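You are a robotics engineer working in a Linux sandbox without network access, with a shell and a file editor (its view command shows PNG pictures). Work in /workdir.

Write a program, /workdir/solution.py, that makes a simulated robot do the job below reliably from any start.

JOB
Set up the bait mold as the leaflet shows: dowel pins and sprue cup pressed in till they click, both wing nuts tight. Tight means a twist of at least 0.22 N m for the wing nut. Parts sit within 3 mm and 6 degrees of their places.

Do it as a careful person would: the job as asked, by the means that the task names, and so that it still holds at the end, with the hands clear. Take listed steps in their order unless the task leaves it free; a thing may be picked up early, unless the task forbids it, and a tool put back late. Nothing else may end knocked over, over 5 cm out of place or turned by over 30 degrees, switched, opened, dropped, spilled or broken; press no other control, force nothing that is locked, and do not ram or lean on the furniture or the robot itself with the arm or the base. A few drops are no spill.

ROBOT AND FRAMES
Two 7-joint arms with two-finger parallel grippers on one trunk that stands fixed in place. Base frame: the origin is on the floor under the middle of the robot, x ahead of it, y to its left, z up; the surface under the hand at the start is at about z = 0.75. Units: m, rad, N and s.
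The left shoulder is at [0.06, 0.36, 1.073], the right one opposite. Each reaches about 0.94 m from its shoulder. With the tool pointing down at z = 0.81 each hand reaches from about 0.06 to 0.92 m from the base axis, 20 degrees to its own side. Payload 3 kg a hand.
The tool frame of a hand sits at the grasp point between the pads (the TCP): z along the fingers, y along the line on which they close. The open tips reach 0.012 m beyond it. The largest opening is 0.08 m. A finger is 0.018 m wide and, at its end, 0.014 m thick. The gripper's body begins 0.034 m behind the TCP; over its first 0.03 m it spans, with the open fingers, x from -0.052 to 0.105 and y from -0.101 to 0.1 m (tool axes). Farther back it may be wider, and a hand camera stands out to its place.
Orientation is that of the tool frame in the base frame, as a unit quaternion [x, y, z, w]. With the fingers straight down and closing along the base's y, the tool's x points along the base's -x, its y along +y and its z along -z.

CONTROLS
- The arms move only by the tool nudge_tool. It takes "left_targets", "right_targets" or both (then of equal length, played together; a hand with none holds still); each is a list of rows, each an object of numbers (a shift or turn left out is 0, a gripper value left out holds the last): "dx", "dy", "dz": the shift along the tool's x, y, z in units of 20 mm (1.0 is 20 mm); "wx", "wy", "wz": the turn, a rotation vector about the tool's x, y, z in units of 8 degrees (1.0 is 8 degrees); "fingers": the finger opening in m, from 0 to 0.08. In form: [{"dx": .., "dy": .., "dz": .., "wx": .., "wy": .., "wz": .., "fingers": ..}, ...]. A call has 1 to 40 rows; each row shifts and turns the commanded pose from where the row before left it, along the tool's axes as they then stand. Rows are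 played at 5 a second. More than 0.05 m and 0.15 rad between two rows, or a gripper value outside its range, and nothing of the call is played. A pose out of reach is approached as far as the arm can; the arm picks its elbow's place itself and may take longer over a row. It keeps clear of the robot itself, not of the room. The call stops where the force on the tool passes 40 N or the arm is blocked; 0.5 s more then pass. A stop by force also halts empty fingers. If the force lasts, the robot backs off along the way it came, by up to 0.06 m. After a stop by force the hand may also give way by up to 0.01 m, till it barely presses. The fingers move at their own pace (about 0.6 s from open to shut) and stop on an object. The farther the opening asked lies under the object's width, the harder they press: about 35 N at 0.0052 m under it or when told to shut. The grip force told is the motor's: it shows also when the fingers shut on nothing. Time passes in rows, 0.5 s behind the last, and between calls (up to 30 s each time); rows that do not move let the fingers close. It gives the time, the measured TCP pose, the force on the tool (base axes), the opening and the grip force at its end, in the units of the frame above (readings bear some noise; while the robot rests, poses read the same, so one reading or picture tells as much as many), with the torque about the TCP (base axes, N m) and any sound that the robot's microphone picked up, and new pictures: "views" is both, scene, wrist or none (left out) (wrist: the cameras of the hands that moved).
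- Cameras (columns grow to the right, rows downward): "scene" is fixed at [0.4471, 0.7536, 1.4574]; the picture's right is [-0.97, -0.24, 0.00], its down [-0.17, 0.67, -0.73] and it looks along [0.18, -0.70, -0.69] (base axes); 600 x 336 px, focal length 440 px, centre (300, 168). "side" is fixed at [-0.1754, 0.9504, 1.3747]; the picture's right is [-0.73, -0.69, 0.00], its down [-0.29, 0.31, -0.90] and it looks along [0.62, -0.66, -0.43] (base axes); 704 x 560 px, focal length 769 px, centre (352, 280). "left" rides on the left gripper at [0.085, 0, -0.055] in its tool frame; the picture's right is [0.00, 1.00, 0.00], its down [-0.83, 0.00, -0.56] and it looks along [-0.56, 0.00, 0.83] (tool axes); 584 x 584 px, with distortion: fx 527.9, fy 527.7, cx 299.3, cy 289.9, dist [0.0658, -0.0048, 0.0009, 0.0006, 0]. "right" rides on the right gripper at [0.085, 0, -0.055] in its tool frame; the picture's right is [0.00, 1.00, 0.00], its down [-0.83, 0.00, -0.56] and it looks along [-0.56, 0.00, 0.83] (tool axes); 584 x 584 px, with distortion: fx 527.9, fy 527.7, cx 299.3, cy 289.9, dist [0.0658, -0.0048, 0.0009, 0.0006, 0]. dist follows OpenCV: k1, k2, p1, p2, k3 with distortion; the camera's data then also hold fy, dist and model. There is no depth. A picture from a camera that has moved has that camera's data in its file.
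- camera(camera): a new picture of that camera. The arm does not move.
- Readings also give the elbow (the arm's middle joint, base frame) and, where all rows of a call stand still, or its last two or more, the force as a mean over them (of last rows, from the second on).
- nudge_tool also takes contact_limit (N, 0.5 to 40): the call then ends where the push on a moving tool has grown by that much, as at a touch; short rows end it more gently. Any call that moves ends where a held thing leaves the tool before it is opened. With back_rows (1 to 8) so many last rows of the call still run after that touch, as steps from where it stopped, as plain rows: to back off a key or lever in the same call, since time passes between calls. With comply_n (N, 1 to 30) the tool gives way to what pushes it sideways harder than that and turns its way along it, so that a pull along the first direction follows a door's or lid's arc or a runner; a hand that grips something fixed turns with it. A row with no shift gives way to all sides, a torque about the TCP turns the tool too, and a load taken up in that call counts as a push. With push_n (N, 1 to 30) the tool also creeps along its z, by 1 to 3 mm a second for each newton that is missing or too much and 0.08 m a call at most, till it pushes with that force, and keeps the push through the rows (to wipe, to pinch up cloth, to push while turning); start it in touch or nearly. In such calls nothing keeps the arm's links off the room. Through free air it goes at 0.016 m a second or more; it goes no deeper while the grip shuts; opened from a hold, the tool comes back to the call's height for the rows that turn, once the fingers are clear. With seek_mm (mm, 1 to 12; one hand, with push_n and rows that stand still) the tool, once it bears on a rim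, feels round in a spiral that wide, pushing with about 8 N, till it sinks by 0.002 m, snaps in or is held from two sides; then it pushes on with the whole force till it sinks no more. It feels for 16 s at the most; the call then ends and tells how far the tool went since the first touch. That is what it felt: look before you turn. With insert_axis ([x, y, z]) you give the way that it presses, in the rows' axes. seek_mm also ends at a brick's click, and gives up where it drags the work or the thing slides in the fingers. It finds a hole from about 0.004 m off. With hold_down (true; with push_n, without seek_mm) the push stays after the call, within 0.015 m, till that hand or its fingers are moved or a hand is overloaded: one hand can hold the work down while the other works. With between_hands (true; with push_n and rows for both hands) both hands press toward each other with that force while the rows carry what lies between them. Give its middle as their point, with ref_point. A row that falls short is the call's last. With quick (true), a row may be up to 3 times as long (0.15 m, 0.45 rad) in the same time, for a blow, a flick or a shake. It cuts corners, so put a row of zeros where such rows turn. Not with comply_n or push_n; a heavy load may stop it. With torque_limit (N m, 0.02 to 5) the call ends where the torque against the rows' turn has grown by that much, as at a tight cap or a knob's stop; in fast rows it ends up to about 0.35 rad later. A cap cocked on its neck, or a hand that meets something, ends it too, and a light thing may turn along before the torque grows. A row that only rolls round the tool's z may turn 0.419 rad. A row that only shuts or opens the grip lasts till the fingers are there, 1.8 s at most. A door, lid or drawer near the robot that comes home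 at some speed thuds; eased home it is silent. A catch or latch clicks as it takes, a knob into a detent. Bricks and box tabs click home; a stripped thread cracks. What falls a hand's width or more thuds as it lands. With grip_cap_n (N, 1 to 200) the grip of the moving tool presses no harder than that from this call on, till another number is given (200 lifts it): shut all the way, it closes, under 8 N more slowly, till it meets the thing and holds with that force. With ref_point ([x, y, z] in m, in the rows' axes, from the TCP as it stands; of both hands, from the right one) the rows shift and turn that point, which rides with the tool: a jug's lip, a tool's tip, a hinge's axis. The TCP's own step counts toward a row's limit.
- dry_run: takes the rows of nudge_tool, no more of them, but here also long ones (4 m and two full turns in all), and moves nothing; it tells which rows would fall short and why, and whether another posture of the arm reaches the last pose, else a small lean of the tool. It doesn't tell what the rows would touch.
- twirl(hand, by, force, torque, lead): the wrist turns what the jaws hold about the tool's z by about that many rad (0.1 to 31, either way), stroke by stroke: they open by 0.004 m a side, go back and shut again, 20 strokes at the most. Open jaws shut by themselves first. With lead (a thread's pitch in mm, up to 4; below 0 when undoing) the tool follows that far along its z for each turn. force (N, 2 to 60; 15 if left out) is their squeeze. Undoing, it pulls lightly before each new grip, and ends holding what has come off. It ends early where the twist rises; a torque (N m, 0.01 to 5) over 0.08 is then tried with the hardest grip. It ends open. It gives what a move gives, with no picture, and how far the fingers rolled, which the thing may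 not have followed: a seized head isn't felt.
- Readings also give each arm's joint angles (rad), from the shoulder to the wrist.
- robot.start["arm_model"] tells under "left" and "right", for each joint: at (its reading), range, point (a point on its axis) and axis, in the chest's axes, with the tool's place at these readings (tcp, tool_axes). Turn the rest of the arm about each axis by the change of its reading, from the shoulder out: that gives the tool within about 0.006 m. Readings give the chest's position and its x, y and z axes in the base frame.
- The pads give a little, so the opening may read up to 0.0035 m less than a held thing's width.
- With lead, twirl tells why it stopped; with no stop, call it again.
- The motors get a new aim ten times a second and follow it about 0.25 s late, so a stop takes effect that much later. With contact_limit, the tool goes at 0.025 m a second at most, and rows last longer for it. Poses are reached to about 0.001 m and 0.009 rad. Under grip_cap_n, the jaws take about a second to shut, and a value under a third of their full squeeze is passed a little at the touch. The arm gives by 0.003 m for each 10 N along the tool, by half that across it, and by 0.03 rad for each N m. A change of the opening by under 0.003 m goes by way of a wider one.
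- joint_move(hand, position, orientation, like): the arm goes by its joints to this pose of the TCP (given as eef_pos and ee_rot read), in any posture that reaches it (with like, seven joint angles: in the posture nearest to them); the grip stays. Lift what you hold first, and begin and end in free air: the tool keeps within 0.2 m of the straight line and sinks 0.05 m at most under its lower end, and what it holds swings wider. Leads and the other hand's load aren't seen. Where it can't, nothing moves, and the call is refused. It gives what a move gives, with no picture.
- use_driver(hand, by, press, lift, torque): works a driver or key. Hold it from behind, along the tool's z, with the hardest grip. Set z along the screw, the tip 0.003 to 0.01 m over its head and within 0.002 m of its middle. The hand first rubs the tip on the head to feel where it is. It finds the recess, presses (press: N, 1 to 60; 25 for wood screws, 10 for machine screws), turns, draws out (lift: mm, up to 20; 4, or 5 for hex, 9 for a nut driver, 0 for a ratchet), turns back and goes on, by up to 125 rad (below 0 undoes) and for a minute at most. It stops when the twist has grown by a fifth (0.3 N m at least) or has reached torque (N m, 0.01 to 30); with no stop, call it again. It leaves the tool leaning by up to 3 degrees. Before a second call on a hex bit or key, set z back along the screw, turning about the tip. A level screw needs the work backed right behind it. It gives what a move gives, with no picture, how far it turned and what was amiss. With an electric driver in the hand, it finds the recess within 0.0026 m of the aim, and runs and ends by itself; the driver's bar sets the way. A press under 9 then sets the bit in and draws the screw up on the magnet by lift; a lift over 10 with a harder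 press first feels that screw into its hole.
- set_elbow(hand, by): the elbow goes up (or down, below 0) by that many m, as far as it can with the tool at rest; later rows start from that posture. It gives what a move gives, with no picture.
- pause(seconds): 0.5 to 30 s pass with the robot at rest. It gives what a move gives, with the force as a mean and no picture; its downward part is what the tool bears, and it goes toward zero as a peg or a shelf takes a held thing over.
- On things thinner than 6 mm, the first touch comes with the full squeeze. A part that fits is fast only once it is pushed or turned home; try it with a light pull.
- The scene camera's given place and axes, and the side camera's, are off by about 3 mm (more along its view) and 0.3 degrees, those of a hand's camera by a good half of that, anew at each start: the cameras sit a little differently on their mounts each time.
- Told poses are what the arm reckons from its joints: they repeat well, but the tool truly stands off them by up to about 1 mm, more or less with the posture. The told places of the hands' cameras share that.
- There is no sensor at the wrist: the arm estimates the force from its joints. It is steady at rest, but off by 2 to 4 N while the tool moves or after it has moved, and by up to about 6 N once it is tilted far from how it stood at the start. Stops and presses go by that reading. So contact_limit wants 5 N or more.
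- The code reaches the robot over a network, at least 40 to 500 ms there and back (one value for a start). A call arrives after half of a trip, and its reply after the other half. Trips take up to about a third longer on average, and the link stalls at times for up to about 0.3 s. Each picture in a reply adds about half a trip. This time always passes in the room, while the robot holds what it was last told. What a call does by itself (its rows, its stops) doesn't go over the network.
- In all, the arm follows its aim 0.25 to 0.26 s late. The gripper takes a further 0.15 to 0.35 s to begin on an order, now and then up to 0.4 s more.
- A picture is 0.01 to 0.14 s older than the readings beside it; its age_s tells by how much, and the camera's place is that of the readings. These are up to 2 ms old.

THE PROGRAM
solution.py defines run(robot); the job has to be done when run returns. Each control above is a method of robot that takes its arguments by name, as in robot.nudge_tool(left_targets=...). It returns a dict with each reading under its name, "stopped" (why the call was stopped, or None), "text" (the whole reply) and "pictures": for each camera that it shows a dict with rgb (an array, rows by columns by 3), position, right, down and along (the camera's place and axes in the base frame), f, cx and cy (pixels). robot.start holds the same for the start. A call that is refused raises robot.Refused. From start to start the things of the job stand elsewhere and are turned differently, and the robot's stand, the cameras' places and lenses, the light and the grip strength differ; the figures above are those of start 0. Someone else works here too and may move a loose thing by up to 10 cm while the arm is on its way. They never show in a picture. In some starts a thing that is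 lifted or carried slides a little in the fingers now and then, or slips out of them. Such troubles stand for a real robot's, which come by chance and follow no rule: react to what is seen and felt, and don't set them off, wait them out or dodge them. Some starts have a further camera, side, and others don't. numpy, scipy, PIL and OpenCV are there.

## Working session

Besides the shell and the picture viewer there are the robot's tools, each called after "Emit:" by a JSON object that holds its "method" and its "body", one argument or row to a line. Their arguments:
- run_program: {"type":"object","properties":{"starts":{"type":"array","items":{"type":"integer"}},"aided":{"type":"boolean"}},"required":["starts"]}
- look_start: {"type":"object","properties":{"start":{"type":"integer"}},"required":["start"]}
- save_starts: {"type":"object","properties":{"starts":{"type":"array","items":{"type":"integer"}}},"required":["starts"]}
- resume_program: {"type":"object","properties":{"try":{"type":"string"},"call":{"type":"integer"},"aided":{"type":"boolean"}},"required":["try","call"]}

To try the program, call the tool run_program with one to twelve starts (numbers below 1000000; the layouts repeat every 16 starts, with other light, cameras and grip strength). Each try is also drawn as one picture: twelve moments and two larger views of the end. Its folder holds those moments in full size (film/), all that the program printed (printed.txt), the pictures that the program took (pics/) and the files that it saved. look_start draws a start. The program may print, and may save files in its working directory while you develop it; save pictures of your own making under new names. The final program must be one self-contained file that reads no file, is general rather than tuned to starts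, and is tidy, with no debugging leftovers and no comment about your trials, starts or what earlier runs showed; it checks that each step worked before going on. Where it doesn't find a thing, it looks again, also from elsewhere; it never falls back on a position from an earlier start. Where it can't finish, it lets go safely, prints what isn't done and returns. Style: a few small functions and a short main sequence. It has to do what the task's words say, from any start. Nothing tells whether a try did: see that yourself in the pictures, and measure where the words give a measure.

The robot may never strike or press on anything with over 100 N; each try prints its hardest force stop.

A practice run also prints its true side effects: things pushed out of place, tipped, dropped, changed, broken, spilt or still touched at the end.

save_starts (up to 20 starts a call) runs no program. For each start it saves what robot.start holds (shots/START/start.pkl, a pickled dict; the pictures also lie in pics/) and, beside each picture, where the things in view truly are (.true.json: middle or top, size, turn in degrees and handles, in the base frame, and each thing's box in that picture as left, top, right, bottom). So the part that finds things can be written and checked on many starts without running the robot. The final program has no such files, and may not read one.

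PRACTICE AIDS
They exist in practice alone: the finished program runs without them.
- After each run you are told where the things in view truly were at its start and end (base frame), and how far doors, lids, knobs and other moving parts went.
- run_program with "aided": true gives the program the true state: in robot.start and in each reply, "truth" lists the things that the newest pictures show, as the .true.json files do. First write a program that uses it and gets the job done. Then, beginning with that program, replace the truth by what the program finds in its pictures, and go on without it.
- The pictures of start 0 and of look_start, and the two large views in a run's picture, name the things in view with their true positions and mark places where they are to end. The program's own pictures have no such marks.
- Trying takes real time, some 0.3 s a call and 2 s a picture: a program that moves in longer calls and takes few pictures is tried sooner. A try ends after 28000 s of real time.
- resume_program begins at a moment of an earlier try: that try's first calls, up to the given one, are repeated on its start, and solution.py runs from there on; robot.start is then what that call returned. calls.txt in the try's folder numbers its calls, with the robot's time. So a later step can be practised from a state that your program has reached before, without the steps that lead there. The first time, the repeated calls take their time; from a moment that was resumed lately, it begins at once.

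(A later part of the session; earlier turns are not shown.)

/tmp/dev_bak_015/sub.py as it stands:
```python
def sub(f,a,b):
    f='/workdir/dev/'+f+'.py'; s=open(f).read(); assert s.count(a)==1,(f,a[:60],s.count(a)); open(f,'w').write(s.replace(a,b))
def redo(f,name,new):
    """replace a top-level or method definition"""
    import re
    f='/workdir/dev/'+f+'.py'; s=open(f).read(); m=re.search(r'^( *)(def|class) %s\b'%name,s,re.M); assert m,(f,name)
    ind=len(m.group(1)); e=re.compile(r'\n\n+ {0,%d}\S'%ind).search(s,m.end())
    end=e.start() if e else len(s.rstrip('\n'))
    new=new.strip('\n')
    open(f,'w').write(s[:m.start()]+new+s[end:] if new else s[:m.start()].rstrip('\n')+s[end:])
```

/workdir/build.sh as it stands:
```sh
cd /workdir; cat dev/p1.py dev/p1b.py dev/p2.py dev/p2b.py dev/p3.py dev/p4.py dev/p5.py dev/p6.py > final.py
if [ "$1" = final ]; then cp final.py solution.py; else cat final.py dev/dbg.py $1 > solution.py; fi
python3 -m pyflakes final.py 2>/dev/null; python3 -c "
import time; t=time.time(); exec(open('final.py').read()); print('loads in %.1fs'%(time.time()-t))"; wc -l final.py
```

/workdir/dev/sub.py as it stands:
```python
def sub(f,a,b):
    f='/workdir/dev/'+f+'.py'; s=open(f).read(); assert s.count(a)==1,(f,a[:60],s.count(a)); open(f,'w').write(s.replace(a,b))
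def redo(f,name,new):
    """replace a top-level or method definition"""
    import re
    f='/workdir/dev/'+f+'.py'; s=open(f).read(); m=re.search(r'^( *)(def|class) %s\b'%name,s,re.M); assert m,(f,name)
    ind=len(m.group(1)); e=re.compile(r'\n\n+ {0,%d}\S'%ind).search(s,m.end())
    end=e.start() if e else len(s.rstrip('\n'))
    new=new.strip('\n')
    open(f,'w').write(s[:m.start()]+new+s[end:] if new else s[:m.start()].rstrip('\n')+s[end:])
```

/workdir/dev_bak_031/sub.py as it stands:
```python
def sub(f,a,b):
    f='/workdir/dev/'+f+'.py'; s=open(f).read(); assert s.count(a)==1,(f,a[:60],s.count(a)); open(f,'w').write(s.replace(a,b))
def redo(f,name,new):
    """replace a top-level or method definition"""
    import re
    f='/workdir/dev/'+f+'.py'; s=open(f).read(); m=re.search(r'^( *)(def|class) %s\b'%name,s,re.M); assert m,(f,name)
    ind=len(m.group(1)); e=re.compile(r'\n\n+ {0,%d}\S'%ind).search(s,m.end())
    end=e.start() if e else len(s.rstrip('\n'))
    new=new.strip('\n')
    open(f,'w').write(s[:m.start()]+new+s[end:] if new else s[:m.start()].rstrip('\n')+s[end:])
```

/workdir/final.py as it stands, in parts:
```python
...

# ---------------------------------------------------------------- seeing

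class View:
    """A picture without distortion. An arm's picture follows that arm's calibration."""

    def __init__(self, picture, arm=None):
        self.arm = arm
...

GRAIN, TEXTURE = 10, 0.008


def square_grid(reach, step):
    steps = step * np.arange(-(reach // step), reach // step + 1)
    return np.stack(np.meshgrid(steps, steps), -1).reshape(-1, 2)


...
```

```bash
cd /workdir; python3 - <<'E'
exec(open('dev/sub.py').read())
sub('p2','''GRAIN, TEXTURE = 10, 0.008


def square_grid''','''def square_grid''')
sub('p2','''# ---------------------------------------------------------------- seeing

class View:''','''# ---------------------------------------------------------------- seeing

GRAIN, TEXTURE = 10, 0.008  # how far an edge has to stand out from the picture's grain and from its brightness


class View:''')
E
bash build.sh final; awk 'length>120' final.py; grep -n "#" final.py | cut -c1-150 | grep -v -- "-----"; cmp final.py solution.py
```

```text
loads in 1.4s
1628 final.py
184:# The work board and what is fixed to it, in the frame that the mold has at its place on the board.
190:# The rods' near rail is drawn thin where it passes between their handles and collars.
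203:# The gripper's body, its camera and the wrist, with some room to spare.
216:GRAIN, TEXTURE = 10, 0.008  # how far an edge has to stand out from the picture's grain and from its brightness
243:        crisp = np.clip(3 - 3.2 * (gx * cx + gy * cy).sum(2) / (xx + yy + 1e-6), 0, 1)  # shadows are soft
359:# merit: the length of edge, in pixels, that the pictures bear out beyond chance and in all directions
360:# share: the part of the edge in sight that they bear out
406:        self.front = place(mold)[0] - 195  # nothing is looked for beyond the table's front edge
466:# pose: the tool's, in the part's frame; gap: between the fingers; cost: how much less it is liked
467:# aside: how far from the middle of the pads, along the tool's x, they touch the part
497:        self.topples = topples  # the lean from which it no longer stands up by itself
528:# spot: of the part's origin in the mold's frame, once it is home
529:# loose: how much higher it is let go; entry: how much higher than that it begins to go in
666:LENS = shift(85, 0, -55) @ turn(y=-34.2) @ turn(z=90)  # a hand's camera in its tool frame
667:USUAL_POSTURE = [0, -0.9, 0, 2.7, 0, 1.3, 0]  # joint angles in rad
703:        self.mount = np.eye(4)  # how the camera truly sits, against its told place
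704:        self.sag = 0  # how much higher this arm is than it reckons, taking the first arm as true
705:        self.biases = []  # of the pose readings, against the camera's told places
706:        self.load = None  # the held part, with its pose in the tool frame
707:        self.origin = None  # where that part was picked up
884:        self.working = None  # the arm that is over the table
889:        self.loose = []  # the parts that lie about
890:        self.decoys = []  # what looked like a part and was none
891:        self.seated = {}  # for each filled seat, its part's pose in the mold's frame
892:        self.done = set()  # the seats whose parts are home
893:        self.lost = None  # the spot where a part has just gone missing
1060:# goal: the part's pose where it is let go; seat: the one it goes into there, if any
1062:RELEASE = 5  # how far the fingers open to let a part go
1095:        hand = hand_points(grip.gap, grip.gap + RELEASE - Relief.CELL)  # the relief makes things up to a cell wider
1238:        pose = pose @ turn(x=-np.degrees(np.arctan2(pose[2, 1], pose[2, 2])))  # a rod's roll does not show
1316:    if not arm.grip(0):  # the tips have caught on the ground
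1493:LEAD, TIGHT = 1.25, 0.6  # the studs' thread, in mm a turn; the twist that is aimed at, in N m
```

```bash
cd /workdir; cp solution.py dev/final_036.py; md5sum solution.py
```

```text
998b59a165f07460828de74e43123a9c  solution.py
```

Emit:
{"method": "run_program", "body": {
  "starts": [124,125,126,127,128,129,130,131],
  "aided": false
}}

```text
start 124: the program ran to its end; ended at 922 s after 422 calls; force stops 0; side effects: none; picture: runs/036_start124/film.png
truly, at the start (base frame, m): thick core rod middle [0.638, 0.284, 0.777], turned -90.0 degrees; thin core rod middle [0.638, 0.328, 0.776], turned -90.0 degrees; thin core rod middle [0.638, 0.196, 0.776], turned -90.0 degrees; thick core rod middle [0.638, 0.24, 0.777], turned -90.0 degrees; mold top middle [0.804, 0.137, 0.781], turned -90.0 degrees; dowel pin middle [0.786, -0.11, 0.772], turned 120.0 degrees; dowel pin middle [0.514, 0.118, 0.762], turned -51.0 degrees; wing nut middle [0.817, -0.167, 0.771], turned 42.0 degrees; wing nut middle [0.525, 0.005, 0.763], turned -166.0 degrees; sprue cup middle [0.517, -0.101, 0.764], turned 167.0 degrees; bait mold middle [0.641, 0.05, 0.786], turned -90.0 degrees; mold work board middle [0.683, 0.05, 0.762], turned -90.0 degrees
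truly, at the end (base frame, m): thick core rod middle [0.618, 0.1, 0.786], turned -90.0 degrees; thin core rod middle [0.617, 0.066, 0.786], turned -90.0 degrees; thin core rod middle [0.618, 0.032, 0.786], turned -89.0 degrees; thick core rod middle [0.618, -0.002, 0.786], turned -90.0 degrees; mold top middle [0.638, 0.049, 0.804], turned -90.0 degrees; dowel pin middle [0.661, -0.031, 0.786], turned 166.0 degrees; dowel pin middle [0.66, 0.129, 0.785], turned -52.0 degrees; wing nut middle [0.629, 0.129, 0.811], turned 9.0 degrees; wing nut middle [0.63, -0.031, 0.811], turned 158.0 degrees; sprue cup middle [0.662, 0.049, 0.804], turned 88.0 degrees
The mold is set up.

start 125: the program ran to its end; ended at 1025 s after 453 calls; force stops 0; side effects: none; picture: runs/036_start125/film.png
truly, at the start (base frame, m): thick core rod middle [0.538, 0.284, 0.777], turned -90.0 degrees; thin core rod middle [0.538, 0.328, 0.776], turned -90.0 degrees; thin core rod middle [0.538, 0.196, 0.776], turned -90.0 degrees; thick core rod middle [0.538, 0.24, 0.777], turned -90.0 degrees; mold top middle [0.657, 0.11, 0.786], turned 77.0 degrees; dowel pin middle [0.5, -0.084, 0.772], turned 135.0 degrees; dowel pin middle [0.496, -0.247, 0.772], turned 88.0 degrees; wing nut middle [0.424, -0.181, 0.761], turned -71.0 degrees; wing nut middle [0.407, 0.02, 0.761], turned -90.0 degrees; sprue cup middle [0.444, 0.137, 0.774], turned -108.0 degrees; bait mold middle [0.541, 0.05, 0.786], turned -90.0 degrees; mold work board middle [0.583, 0.05, 0.762], turned -90.0 degrees; leaflet middle [0.87, 0.126, 0.883], turned -92.0 degrees
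truly, at the end (base frame, m): thick core rod middle [0.518, 0.102, 0.786], turned -90.0 degrees; thin core rod middle [0.519, 0.068, 0.786], turned -89.0 degrees; thin core rod middle [0.519, 0.034, 0.786], turned -91.0 degrees; thick core rod middle [0.519, 0.0, 0.786], turned -90.0 degrees; mold top middle [0.538, 0.051, 0.804], turned -90.0 degrees; dowel pin middle [0.561, -0.029, 0.786], turned 161.0 degrees; dowel pin middle [0.562, 0.131, 0.785], turned 89.0 degrees; wing nut middle [0.531, 0.131, 0.811], turned -38.0 degrees; wing nut middle [0.53, -0.029, 0.811], turned 141.0 degrees; sprue cup middle [0.562, 0.051, 0.804], turned -98.0 degrees
sprue cup: the sprue cup is not where it was
The mold is set up.

start 126: the program ran to its end; ended at 890 s after 420 calls; force stops 0; side effects: none; picture: runs/036_start126/film.png
truly, at the start (base frame, m): thick core rod middle [0.588, 0.134, 0.777], turned -90.0 degrees; thin core rod middle [0.588, 0.178, 0.776], turned -90.0 degrees; thin core rod middle [0.588, 0.046, 0.776], turned -90.0 degrees; thick core rod middle [0.588, 0.09, 0.777], turned -90.0 degrees; mold top middle [0.728, -0.1, 0.786], turned -90.0 degrees; dowel pin middle [0.45, -0.212, 0.762], turned -47.0 degrees; dowel pin middle [0.708, -0.243, 0.772], turned -98.0 degrees; wing nut middle [0.5, -0.209, 0.771], turned -89.0 degrees; wing nut middle [0.657, -0.434, 0.761], turned -9.0 degrees; sprue cup middle [0.446, -0.071, 0.764], turned -178.0 degrees; bait mold middle [0.591, -0.1, 0.786], turned -90.0 degrees; mold work board middle [0.633, -0.1, 0.762], turned -90.0 degrees
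truly, at the end (base frame, m): thick core rod middle [0.568, -0.048, 0.786], turned -90.0 degrees; thin core rod middle [0.568, -0.082, 0.786], turned -89.0 degrees; thin core rod middle [0.567, -0.116, 0.786], turned -91.0 degrees; thick core rod middle [0.568, -0.15, 0.786], turned -90.0 degrees; mold top middle [0.588, -0.099, 0.804], turned -90.0 degrees; dowel pin middle [0.611, -0.019, 0.785], turned -27.0 degrees; dowel pin middle [0.61, -0.179, 0.785], turned -64.0 degrees; wing nut middle [0.579, -0.179, 0.811], turned -97.0 degrees; wing nut middle [0.58, -0.019, 0.811], turned -51.0 degrees; sprue cup middle [0.612, -0.099, 0.804], turned 95.0 degrees
The mold is set up.

start 127: the program ran to its end; ended at 970 s after 421 calls; force stops 0; side effects: none; picture: runs/036_start127/film.png
truly, at the start (base frame, m): thick core rod middle [0.638, 0.234, 0.777], turned -90.0 degrees; thin core rod middle [0.638, 0.278, 0.776], turned -90.0 degrees; thin core rod middle [0.638, 0.146, 0.776], turned -90.0 degrees; thick core rod middle [0.638, 0.19, 0.777], turned -90.0 degrees; mold top middle [0.795, 0.109, 0.784], turned 84.0 degrees; dowel pin middle [0.825, -0.182, 0.772], turned -117.0 degrees; dowel pin middle [0.714, -0.248, 0.772], turned -121.0 degrees; wing nut middle [0.747, -0.132, 0.771], turned 100.0 degrees; wing nut middle [0.544, -0.163, 0.771], turned -19.0 degrees; sprue cup middle [0.598, -0.285, 0.774], turned -79.0 degrees; bait mold middle [0.641, 0.0, 0.786], turned -90.0 degrees; mold work board middle [0.683, 0.0, 0.762], turned -90.0 degrees; leaflet middle [0.993, 0.081, 0.883], turned -95.0 degrees
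truly, at the end (base frame, m): thick core rod middle [0.618, 0.051, 0.786], turned -90.0 degrees; thin core rod middle [0.618, 0.017, 0.786], turned -89.0 degrees; thin core rod middle [0.618, -0.017, 0.786], turned -89.0 degrees; thick core rod middle [0.618, -0.051, 0.786], turned -90.0 degrees; mold top middle [0.638, 0.0, 0.804], turned -90.0 degrees; dowel pin middle [0.661, 0.08, 0.785], turned -92.0 degrees; dowel pin middle [0.661, -0.08, 0.786], turned -139.0 degrees; wing nut middle [0.63, 0.08, 0.811], turned 36.0 degrees; wing nut middle [0.63, -0.08, 0.811], turned 37.0 degrees; sprue cup middle [0.662, 0.001, 0.804], turned -137.0 degrees
The mold is set up.

start 128: the program ran to its end; ended at 911 s after 426 calls; force stops 0; side effects: none; picture: runs/036_start128/film.png
truly, at the start (base frame, m): thick core rod middle [0.588, 0.334, 0.777], turned -90.0 degrees; thin core rod middle [0.588, 0.378, 0.776], turned -90.0 degrees; thin core rod middle [0.588, 0.246, 0.776], turned -90.0 degrees; thick core rod middle [0.588, 0.29, 0.777], turned -90.0 degrees; mold top middle [0.717, 0.185, 0.784], turned -93.0 degrees; dowel pin middle [0.452, 0.081, 0.762], turned -112.0 degrees; dowel pin middle [0.5, 0.166, 0.772], turned 58.0 degrees; wing nut middle [0.642, -0.192, 0.771], turned 90.0 degrees; wing nut middle [0.476, -0.104, 0.761], turned 122.0 degrees; sprue cup middle [0.749, -0.108, 0.774], turned 132.0 degrees; bait mold middle [0.591, 0.1, 0.786], turned -90.0 degrees; mold work board middle [0.633, 0.1, 0.762], turned -90.0 degrees
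truly, at the end (base frame, m): thick core rod middle [0.569, 0.151, 0.786], turned -90.0 degrees; thin core rod middle [0.568, 0.117, 0.786], turned -89.0 degrees; thin core rod middle [0.568, 0.083, 0.786], turned -91.0 degrees; thick core rod middle [0.568, 0.049, 0.786], turned -90.0 degrees; mold top middle [0.588, 0.1, 0.804], turned -90.0 degrees; dowel pin middle [0.611, 0.02, 0.785], turned -129.0 degrees; dowel pin middle [0.611, 0.18, 0.785], turned 29.0 degrees; wing nut middle [0.58, 0.18, 0.811], turned 45.0 degrees; wing nut middle [0.58, 0.02, 0.811], turned 122.0 degrees; sprue cup middle [0.612, 0.1, 0.804], turned -162.0 degrees
sprue cup: the sprue cup slipped out of the fingers
The mold is set up.

start 129: the program ran to its end; ended at 1216 s after 505 calls; force stops 0; side effects: none; picture: runs/036_start129/film.png
truly, at the start (base frame, m): thick core rod middle [0.688, 0.134, 0.777], turned -90.0 degrees; thin core rod middle [0.688, 0.178, 0.776], turned -90.0 degrees; thin core rod middle [0.688, 0.046, 0.776], turned -90.0 degrees; thick core rod middle [0.688, 0.09, 0.777], turned -90.0 degrees; mold top middle [0.828, -0.1, 0.786], turned -90.0 degrees; dowel pin middle [0.613, -0.291, 0.772], turned -112.0 degrees; dowel pin middle [0.789, -0.376, 0.772], turned 75.0 degrees; wing nut middle [0.566, -0.052, 0.757], turned 108.0 degrees; wing nut middle [0.569, -0.153, 0.761], turned 87.0 degrees; sprue cup middle [0.579, -0.083, 0.764], turned -143.0 degrees; bait mold middle [0.691, -0.1, 0.786], turned -90.0 degrees; mold work board middle [0.733, -0.1, 0.762], turned -90.0 degrees
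truly, at the end (base frame, m): thick core rod middle [0.668, -0.049, 0.786], turned -90.0 degrees; thin core rod middle [0.668, -0.083, 0.786], turned -89.0 degrees; thin core rod middle [0.668, -0.116, 0.786], turned -91.0 degrees; thick core rod middle [0.668, -0.15, 0.786], turned -90.0 degrees; mold top middle [0.687, -0.099, 0.804], turned -90.0 degrees; dowel pin middle [0.71, -0.179, 0.785], turned -125.0 degrees; dowel pin middle [0.711, -0.019, 0.785], turned 76.0 degrees; wing nut middle [0.68, -0.019, 0.811], turned 100.0 degrees; wing nut middle [0.679, -0.179, 0.811], turned 113.0 degrees; sprue cup middle [0.711, -0.099, 0.804], turned -68.0 degrees
left wing nut: the sprue cup slipped out of the fingers
sprue cup: the sprue cup slipped out of the fingers
sprue cup: the sprue cup slipped out of the fingers
The mold is set up.

start 130: the program ran to its end; ended at 930 s after 424 calls; force stops 0; side effects: none; picture: runs/036_start130/film.png
truly, at the start (base frame, m): thick core rod middle [0.638, 0.284, 0.777], turned -90.0 degrees; thin core rod middle [0.638, 0.328, 0.776], turned -90.0 degrees; thin core rod middle [0.638, 0.196, 0.776], turned -90.0 degrees; thick core rod middle [0.638, 0.24, 0.777], turned -90.0 degrees; mold top middle [0.778, 0.05, 0.786], turned -90.0 degrees; dowel pin middle [0.822, -0.168, 0.772], turned -101.0 degrees; dowel pin middle [0.759, -0.243, 0.772], turned 115.0 degrees; wing nut middle [0.547, 0.109, 0.771], turned 35.0 degrees; wing nut middle [0.678, -0.27, 0.761], turned 27.0 degrees; sprue cup middle [0.566, 0.064, 0.774], turned 106.0 degrees; bait mold middle [0.641, 0.05, 0.786], turned -90.0 degrees; mold work board middle [0.683, 0.05, 0.762], turned -90.0 degrees
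truly, at the end (base frame, m): thick core rod middle [0.618, 0.102, 0.786], turned -89.0 degrees; thin core rod middle [0.619, 0.068, 0.786], turned -90.0 degrees; thin core rod middle [0.619, 0.034, 0.786], turned -91.0 degrees; thick core rod middle [0.618, 0.0, 0.786], turned -90.0 degrees; mold top middle [0.638, 0.051, 0.804], turned -90.0 degrees; dowel pin middle [0.661, -0.029, 0.785], turned -41.0 degrees; dowel pin middle [0.661, 0.131, 0.785], turned 175.0 degrees; wing nut middle [0.63, -0.029, 0.811], turned -24.0 degrees; wing nut middle [0.63, 0.131, 0.811], turned -41.0 degrees; sprue cup middle [0.662, 0.051, 0.804], turned 153.0 degrees
The mold is set up.

start 131: the program ran to its end; ended at 840 s after 418 calls; force stops 0; side effects: none; picture: runs/036_start131/film.png
truly, at the start (base frame, m): thick core rod middle [0.638, 0.234, 0.777], turned -90.0 degrees; thin core rod middle [0.638, 0.278, 0.776], turned -90.0 degrees; thin core rod middle [0.638, 0.146, 0.776], turned -90.0 degrees; thick core rod middle [0.638, 0.19, 0.777], turned -90.0 degrees; mold top middle [0.731, -0.324, 0.777], turned -135.0 degrees; dowel pin middle [0.517, -0.182, 0.762], turned 162.0 degrees; dowel pin middle [0.776, -0.133, 0.772], turned 40.0 degrees; wing nut middle [0.558, -0.299, 0.771], turned 5.0 degrees; wing nut middle [0.846, -0.145, 0.761], turned -86.0 degrees; sprue cup middle [0.529, -0.071, 0.764], turned -105.0 degrees; bait mold middle [0.641, 0.0, 0.786], turned -90.0 degrees; mold work board middle [0.683, 0.0, 0.762], turned -90.0 degrees
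truly, at the end (base frame, m): thick core rod middle [0.618, 0.051, 0.786], turned -90.0 degrees; thin core rod middle [0.619, 0.017, 0.786], turned -89.0 degrees; thin core rod middle [0.619, -0.017, 0.786], turned -91.0 degrees; thick core rod middle [0.618, -0.051, 0.786], turned -90.0 degrees; mold top middle [0.638, 0.0, 0.804], turned -90.0 degrees; dowel pin middle [0.661, 0.08, 0.785], turned -167.0 degrees; dowel pin middle [0.661, -0.08, 0.785], turned 49.0 degrees; wing nut middle [0.63, 0.08, 0.811], turned 40.0 degrees; wing nut middle [0.63, -0.08, 0.811], turned -59.0 degrees; sprue cup middle [0.662, 0.0, 0.804], turned -127.0 degrees
The mold is set up.
```

View /workdir/runs/036_start129/film.png

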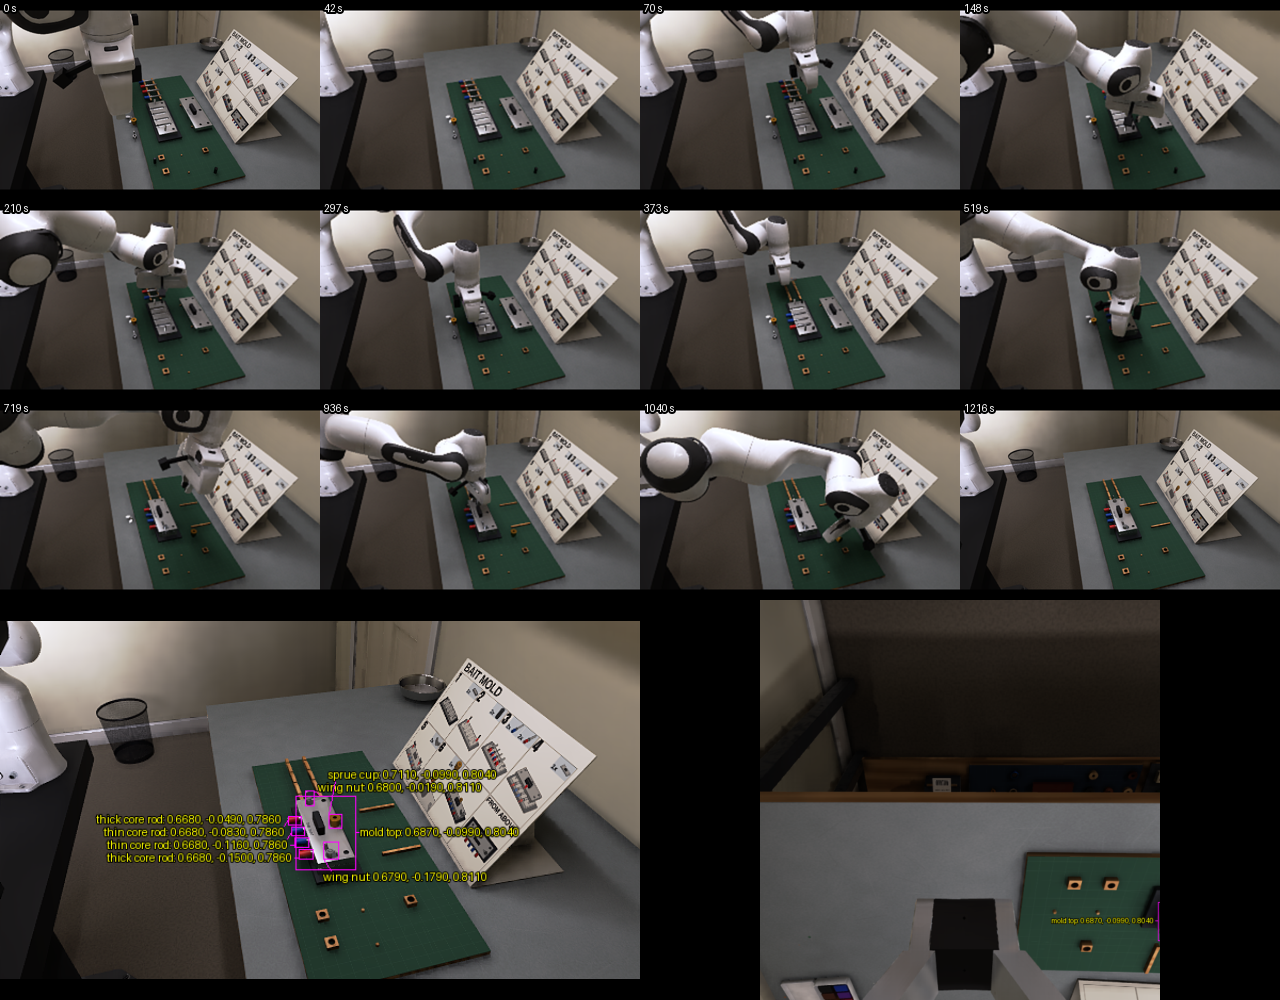

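```bash
cd /workdir; ls runs/036_start129 | head; cat runs/036_start129/printed.txt; head -5 runs/036_start129/calls.txt | cut -c1-300; grep -n -i "left the tool\|slip\|thud" runs/036_start129/calls.txt | cut -c1-300; tail -60 runs/036_start129/calls.txt | cut -c1-200
```

```text
calls.txt
film
film.png
pics
printed.txt
solution.py
left wing nut: the sprue cup slipped out of the fingers
sprue cup: the sprue cup slipped out of the fingers
sprue cup: the sprue cup slipped out of the fingers
The mold is set up.
1 4.2 s nudge_tool
2 7.6 s nudge_tool
3 12.0 s nudge_tool
4 14.9 s nudge_tool
5 17.9 s nudge_tool
446 1058.4 s nudge_tool
447 1059.3 s nudge_tool
448 1060.7 s nudge_tool
449 1064.5 s nudge_tool
450 1068.8 s nudge_tool
451 1074.6 s nudge_tool
452 1081.6 s nudge_tool
453 1086.2 s nudge_tool
454 1116.5 s dry_run
455 1116.7 s dry_run
456 1122.0 s nudge_tool
457 1123.4 s nudge_tool
458 1124.3 s nudge_tool
459 1125.2 s nudge_tool
460 1126.3 s nudge_tool
461 1127.2 s nudge_tool
462 1128.1 s nudge_tool
463 1129.1 s nudge_tool
464 1131.6 s nudge_tool
465 1134.6 s nudge_tool
466 1136.0 s nudge_tool
467 1137.5 s nudge_tool
468 1142.5 s nudge_tool
469 1146.8 s nudge_tool
470 1147.9 s nudge_tool
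471 1149.4 s nudge_tool
472 1154.1 s nudge_tool
473 1158.7 s nudge_tool
474 1159.6 s dry_run
475 1159.8 s dry_run
476 1167.0 s nudge_tool
477 1168.4 s nudge_tool
478 1169.3 s nudge_tool
479 1170.3 s nudge_tool
480 1171.2 s nudge_tool
481 1172.1 s nudge_tool
482 1173.3 s nudge_tool
483 1174.2 s nudge_tool
484 1176.8 s nudge_tool
485 1178.5 s nudge_tool
486 1180.2 s nudge_tool
487 1181.7 s nudge_tool
488 1186.9 s nudge_tool
489 1188.1 s nudge_tool
490 1189.1 s nudge_tool
491 1191.6 s nudge_tool
492 1193.1 s nudge_tool
493 1194.7 s nudge_tool
494 1197.8 s nudge_tool
495 1199.2 s nudge_tool
496 1200.3 s nudge_tool
497 1201.2 s nudge_tool
498 1202.2 s nudge_tool
499 1203.1 s nudge_tool
500 1204.1 s nudge_tool
501 1205.0 s nudge_tool
502 1205.9 s nudge_tool
503 1210.0 s nudge_tool
504 1211.3 s nudge_tool
505 1216.2 s nudge_tool
```

```bash
cd /workdir && ls runs/036_start129/pics | grep png | tail -62 | tr '\n' ' '; cat mont.py
```

```text
146_left.png 153_left.png 154_left.png 155_left.png 159_left.png 169_left.png 174_left.png 175_left.png 177_left.png 180_left.png 187_left.png 198_left.png 201_right.png 202_right.png 205_right.png 206_right.png 219_right.png 227_right.png 228_right.png 229_right.png 230_right.png 234_right.png 240_right.png 249_right.png 312_right.png 313_right.png 314_right.png 321_right.png 322_right.png 325_right.png 340_right.png 342_right.png 343_right.png 344_right.png 345_right.png 350_left.png 367_left.png 368_left.png 371_left.png 384_left.png 395_left.png 458_left.png 460_right.png 461_right.png 465_right.png 477_right.png 478_right.png 479_right.png 480_right.png 481_right.png 484_right.png 500_right.png 501_right.png 502_right.png 503_right.png 504_right.png 508_right.png 524_right.png 525_right.png 528_right.png 541_right.png 547_right.png import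 sys,glob
from PIL import Image, ImageDraw
# usage: mont.py out cols scale files...
out,cols,scale=sys.argv[1],int(sys.argv[2]),float(sys.argv[3]); fs=sys.argv[4:]
ims=[Image.open(f).convert('RGB') for f in fs]
w=int(max(i.width for i in ims)*scale); h=int(max(i.height for i in ims)*scale)
W=Image.new('RGB',(w*cols,h*((len(ims)+cols-1)//cols)))
for k,(im,f) in enumerate(zip(ims,fs)):
    im=im.resize((int(im.width*scale),int(im.height*scale)),Image.LANCZOS)
    ImageDraw.Draw(im).text((3,3),f.replace('runs/','').replace('pics/',''),fill=(255,255,0))
    W.paste(im,((k%cols)*w,(k//cols)*h))
W.save(out)
```

```bash
cd /workdir && P=runs/036_start129/pics; python3 mont.py v/a.png 5 0.55 $P/312_right.png $P/321_right.png $P/325_right.png $P/340_right.png $P/344_right.png $P/350_left.png $P/460_right.png $P/465_right.png $P/477_right.png $P/480_right.png $P/481_right.png $P/484_right.png $P/500_right.png $P/503_right.png $P/504_right.png $P/508_right.png $P/524_right.png $P/528_right.png $P/541_right.png $P/547_right.png
```

```text
(no output)
```

View /workdir/v/a.png

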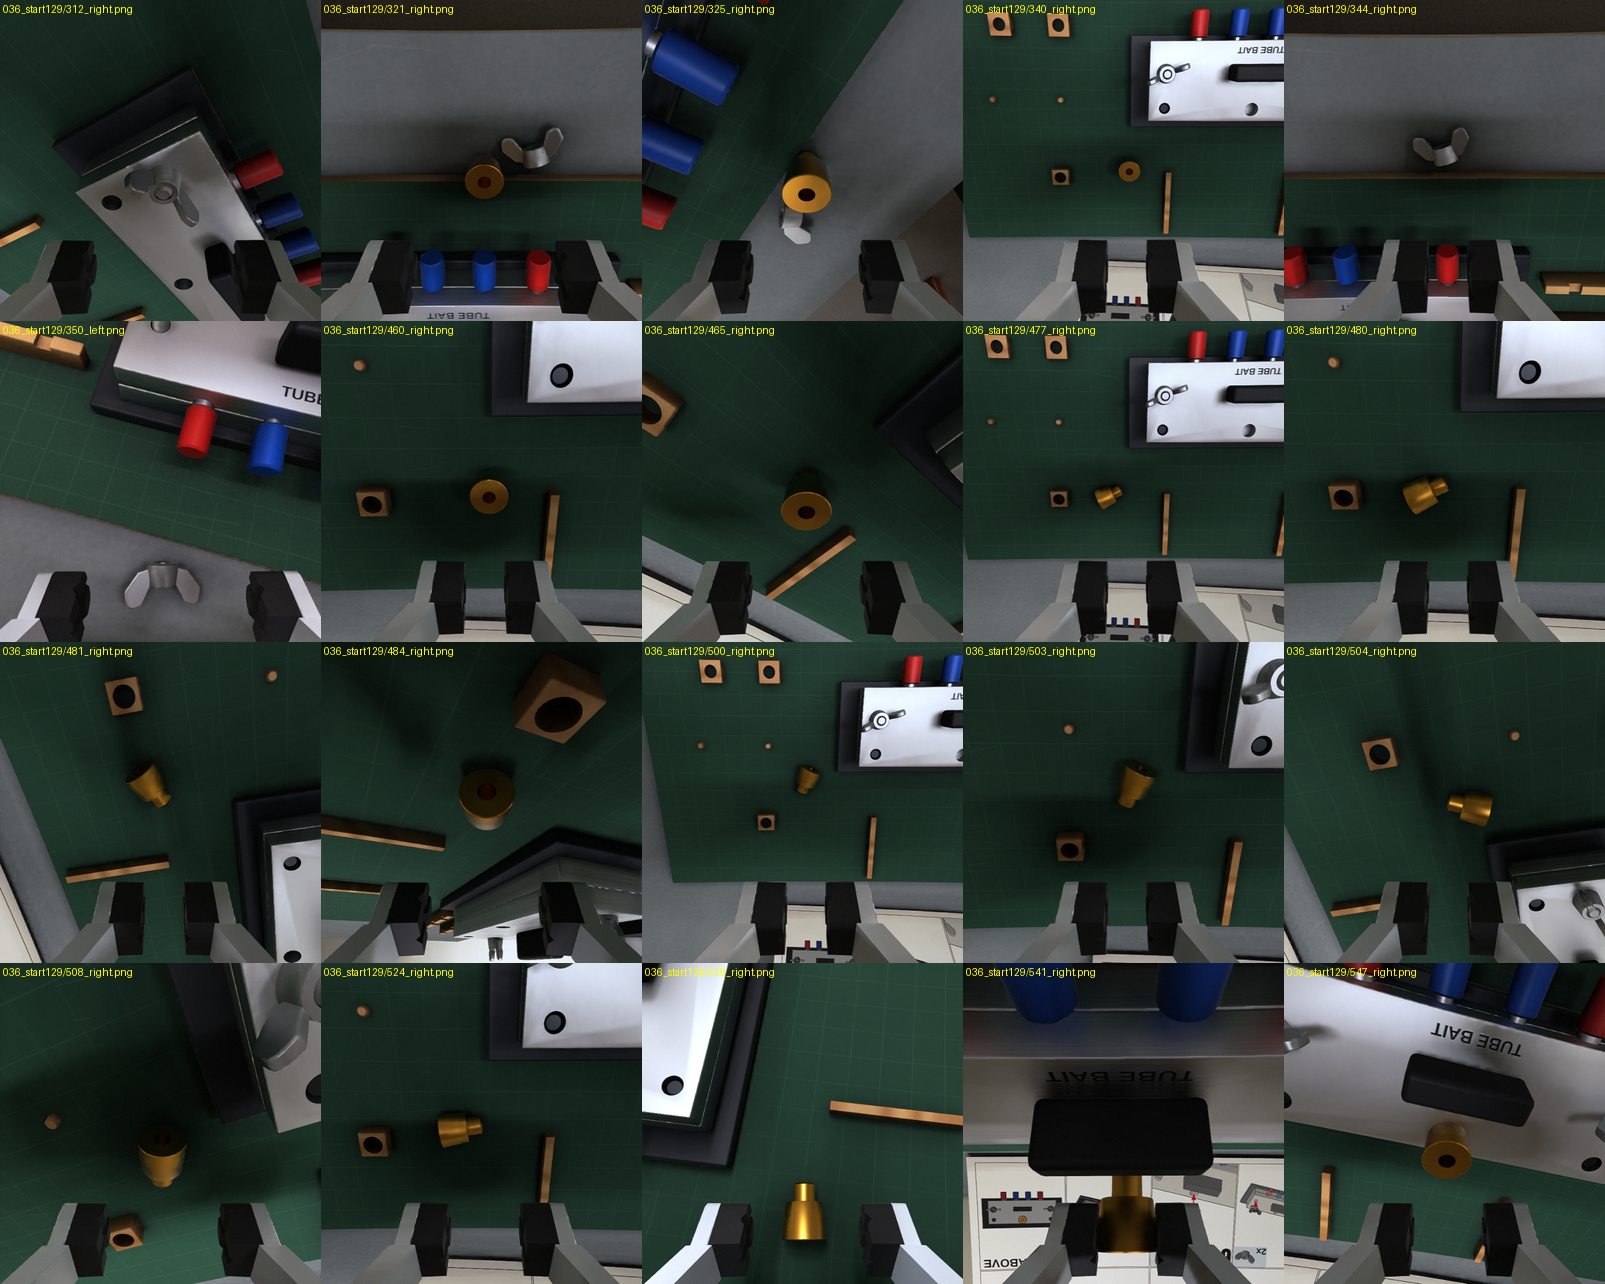

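```bash
cd /workdir && grep -H "slipped" runs/0{16,17,18,21,24,25,30,36}_*/printed.txt | sed 's/.*runs\///; s/\/printed.txt//' | cut -c1-110; echo; for f in $(grep -l "cup slipped" runs/0{16,17,18,21,24,25,30}_*/log.txt); do echo $f; grep -B6 "TROUBLE.*cup slipped" $f | cut -c1-220; done | head -60
```

```text
017_start1:right dowel pin: the dowel pin slipped out of the fingers
017_start8:sprue cup: the sprue cup slipped out of the fingers
017_start8:sprue cup: the sprue cup slipped out of the fingers
018_start3:left dowel pin: the dowel pin slipped out of the fingers
018_start5:left wing nut: the wing nut slipped out of the fingers
018_start5:sprue cup: the sprue cup slipped out of the fingers
024_start100:left wing nut: the wing nut slipped out of the fingers
024_start103:right wing nut: the wing nut slipped out of the fingers
024_start105:left wing nut: the wing nut slipped out of the fingers
024_start106:left dowel pin: the dowel pin slipped out of the fingers
025_start109:left wing nut: the wing nut slipped out of the fingers
025_start114:left wing nut: the wing nut slipped out of the fingers
025_start115:mold top: the mold top slipped out of the fingers
030_start117:left wing nut: the wing nut slipped out of the fingers
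030_start120:left dowel pin: the dowel pin slipped out of the fingers
030_start120:right wing nut: the wing nut slipped out of the fingers
036_start128:sprue cup: the sprue cup slipped out of the fingers
036_start129:left wing nut: the sprue cup slipped out of the fingers
036_start129:sprue cup: the sprue cup slipped out of the fingers
036_start129:sprue cup: the sprue cup slipped out of the fingers

runs/017_start8/log.txt
1220.1 c546  choose sprue cup -> left gap 22 open 40 pick lean 0 head -58; put lean 0 head -30 goal [663.8 100.  792.2] t0 y30 
1224.1 c547  refine e117 m269/0.67 [725.   -3.3 758.2] t0 y5 d[ 0.1 -0.1  0.  -0.2 -0.1 -0.4] vs ue cup [ 0.9 -0.3 -1.8] t0
1228.5 c550      l {'contact_limit': 6} z790.7 F [-0.8, 0.9, 1.0] Tz 0.0 gap 0.04  
1230.1 c551      l {'contact_limit': 6} z786.9 F [-1.1, -0.1, 1.6] Tz 0.18 gap 0.04  
1232.7 c553  pick_up gap 20.7 
1234.7 c554      l {} z844.1 F [-1.7, 0.2, 1.5] Tz -0.04 gap 0.0  stopped in row 7 (left hand): the held thing left the tool; the commanded pose is now the measured one
1234.7 c554  TROUBLE the sprue cup slipped out of the fingers
--
1263.4 c560  second_thoughts sprue cup 1v e118 m204/0.68 [726.1  -3.3 758.3] t1 y1 d[-0.1 -0.1  0.2  0.2 -0.7  1. ] vs ue cup [ 1.  -0.4 -1.7] t0 
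1267.7 c561  second_thoughts sprue cup 2v e119 m403/0.68 [726.   -3.2 758.2] t0 y2 d[-0.2  0.1  0.2  0.4 -0.1  1.7] vs ue cup [ 1.  -0.3 -1.8] t0 
1267.7 c563  choose sprue cup -> left gap 22 open 40 pick lean 0 head -58; put lean 0 head -30 goal [663.8 100.  792.2] t0 y30 
1271.5 c564  refine e120 m259/0.65 [725.9  -3.  758.3] t0 y6 d[-0.1  0.2  0.  -0.2 -0.1  0.4] vs ue cup [ 0.9 -0.1 -1.7] t0
1276.0 c567      l {'contact_limit': 6} z791.0 F [-2.7, -0.6, 2.2] Tz 0.0 gap 0.04  
1277.6 c568      l {'contact_limit': 6} z786.2 F [-0.8, -0.7, 1.3] Tz 0.0 gap 0.04  
1280.2 c570  TROUBLE the sprue cup slipped out of the fingers
runs/018_start5/log.txt
1726.3 c541  choose sprue cup -> right gap 22 open 40 pick lean 1 head 74; put lean 0 head 30 goal [562.4 100.  793.2] t0 y-45 
1730.5 c542  refine e112 m266/0.67 [ 587.  -131.5  759.6] t1 y-2 d[ 0.1  0.1 -0.  -0.1  0.2 -1. ] vs ue cup [ 0.  -0.3 -0.4] t0
1736.3 c546      r {'contact_limit': 6} z790.6 F [-0.3, -0.5, 0.3] Tz 0.09 gap 0.04  
1737.8 c547      r {'contact_limit': 6} z787.1 F [-0.6, -0.3, 0.7] Tz 0.17 gap 0.04  
1740.5 c549  pick_up gap 21.3 
1741.7 c550      r {} z832.5 F [-0.7, -0.2, -0.2] Tz 0.01 gap 0.0  stopped in row 2 (right hand): the held thing left the tool; the commanded pose is now the measured one
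1741.7 c550  TROUBLE the sprue cup slipped out of the fingers
```

```bash
cd /workdir && sed -n '300,325p;428,470p' runs/036_start129/calls.txt | tr '\n' ';'; echo; ls runs/036_start128/pics | grep png | tail -12 | tr '\n' ' '; cat runs/036_start129/pics/340_right.json | head -c 600
```

```text
300 735.7 s nudge_tool;301 740.4 s nudge_tool;302 742.1 s dry_run;303 746.7 s nudge_tool;304 746.9 s dry_run;305 747.2 s dry_run;306 754.6 s nudge_tool;307 756.0 s nudge_tool;308 756.9 s nudge_tool;309 757.9 s nudge_tool;310 758.8 s nudge_tool;311 759.7 s nudge_tool;312 760.6 s nudge_tool;313 761.6 s nudge_tool;314 764.1 s nudge_tool;315 766.9 s nudge_tool;316 768.7 s nudge_tool;317 770.2 s nudge_tool;318 775.0 s nudge_tool;319 778.8 s nudge_tool;320 780.4 s nudge_tool;321 782.0 s nudge_tool;322 786.9 s nudge_tool;323 791.6 s nudge_tool;324 792.9 s dry_run;325 793.1 s dry_run;428 1015.7 s nudge_tool;429 1021.5 s nudge_tool;430 1029.4 s nudge_tool;431 1034.0 s nudge_tool;432 1036.2 s dry_run;433 1036.5 s dry_run;434 1040.5 s nudge_tool;435 1041.6 s nudge_tool;436 1042.6 s nudge_tool;437 1043.5 s nudge_tool;438 1044.4 s nudge_tool;439 1045.4 s nudge_tool;440 1046.3 s nudge_tool;441 1047.2 s nudge_tool;442 1049.8 s nudge_tool;443 1051.9 s nudge_tool;444 1053.5 s nudge_tool;445 1054.8 s nudge_tool;446 1058.4 s nudge_tool;447 1059.3 s nudge_tool;448 1060.7 s nudge_tool;449 1064.5 s nudge_tool;450 1068.8 s nudge_tool;451 1074.6 s nudge_tool;452 1081.6 s nudge_tool;453 1086.2 s nudge_tool;454 1116.5 s dry_run;455 1116.7 s dry_run;456 1122.0 s nudge_tool;457 1123.4 s nudge_tool;458 1124.3 s nudge_tool;459 1125.2 s nudge_tool;460 1126.3 s nudge_tool;461 1127.2 s nudge_tool;462 1128.1 s nudge_tool;463 1129.1 s nudge_tool;464 1131.6 s nudge_tool;465 1134.6 s nudge_tool;466 1136.0 s nudge_tool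;467 1137.5 s nudge_tool;468 1142.5 s nudge_tool;469 1146.8 s nudge_tool;470 1147.9 s nudge_tool;
413_right.png 414_right.png 417_right.png 430_right.png 434_left.png 435_left.png 436_left.png 437_left.png 439_left.png 442_left.png 452_left.png 463_left.png {"position": [0.6671, -0.214, 1.0694], "right": [-0.0024, 1.0, -0.0032], "down": [0.9435, 0.0033, 0.3313], "along": [0.3313, -0.0022, -0.9435], "f": 527.9, "cx": 299.3, "cy": 289.9, "fy": 527.7, "dist": [0.0658, -0.0048, 0.0009, 0.0006, 0], "model": "radial", "age_s": 0.015}
```

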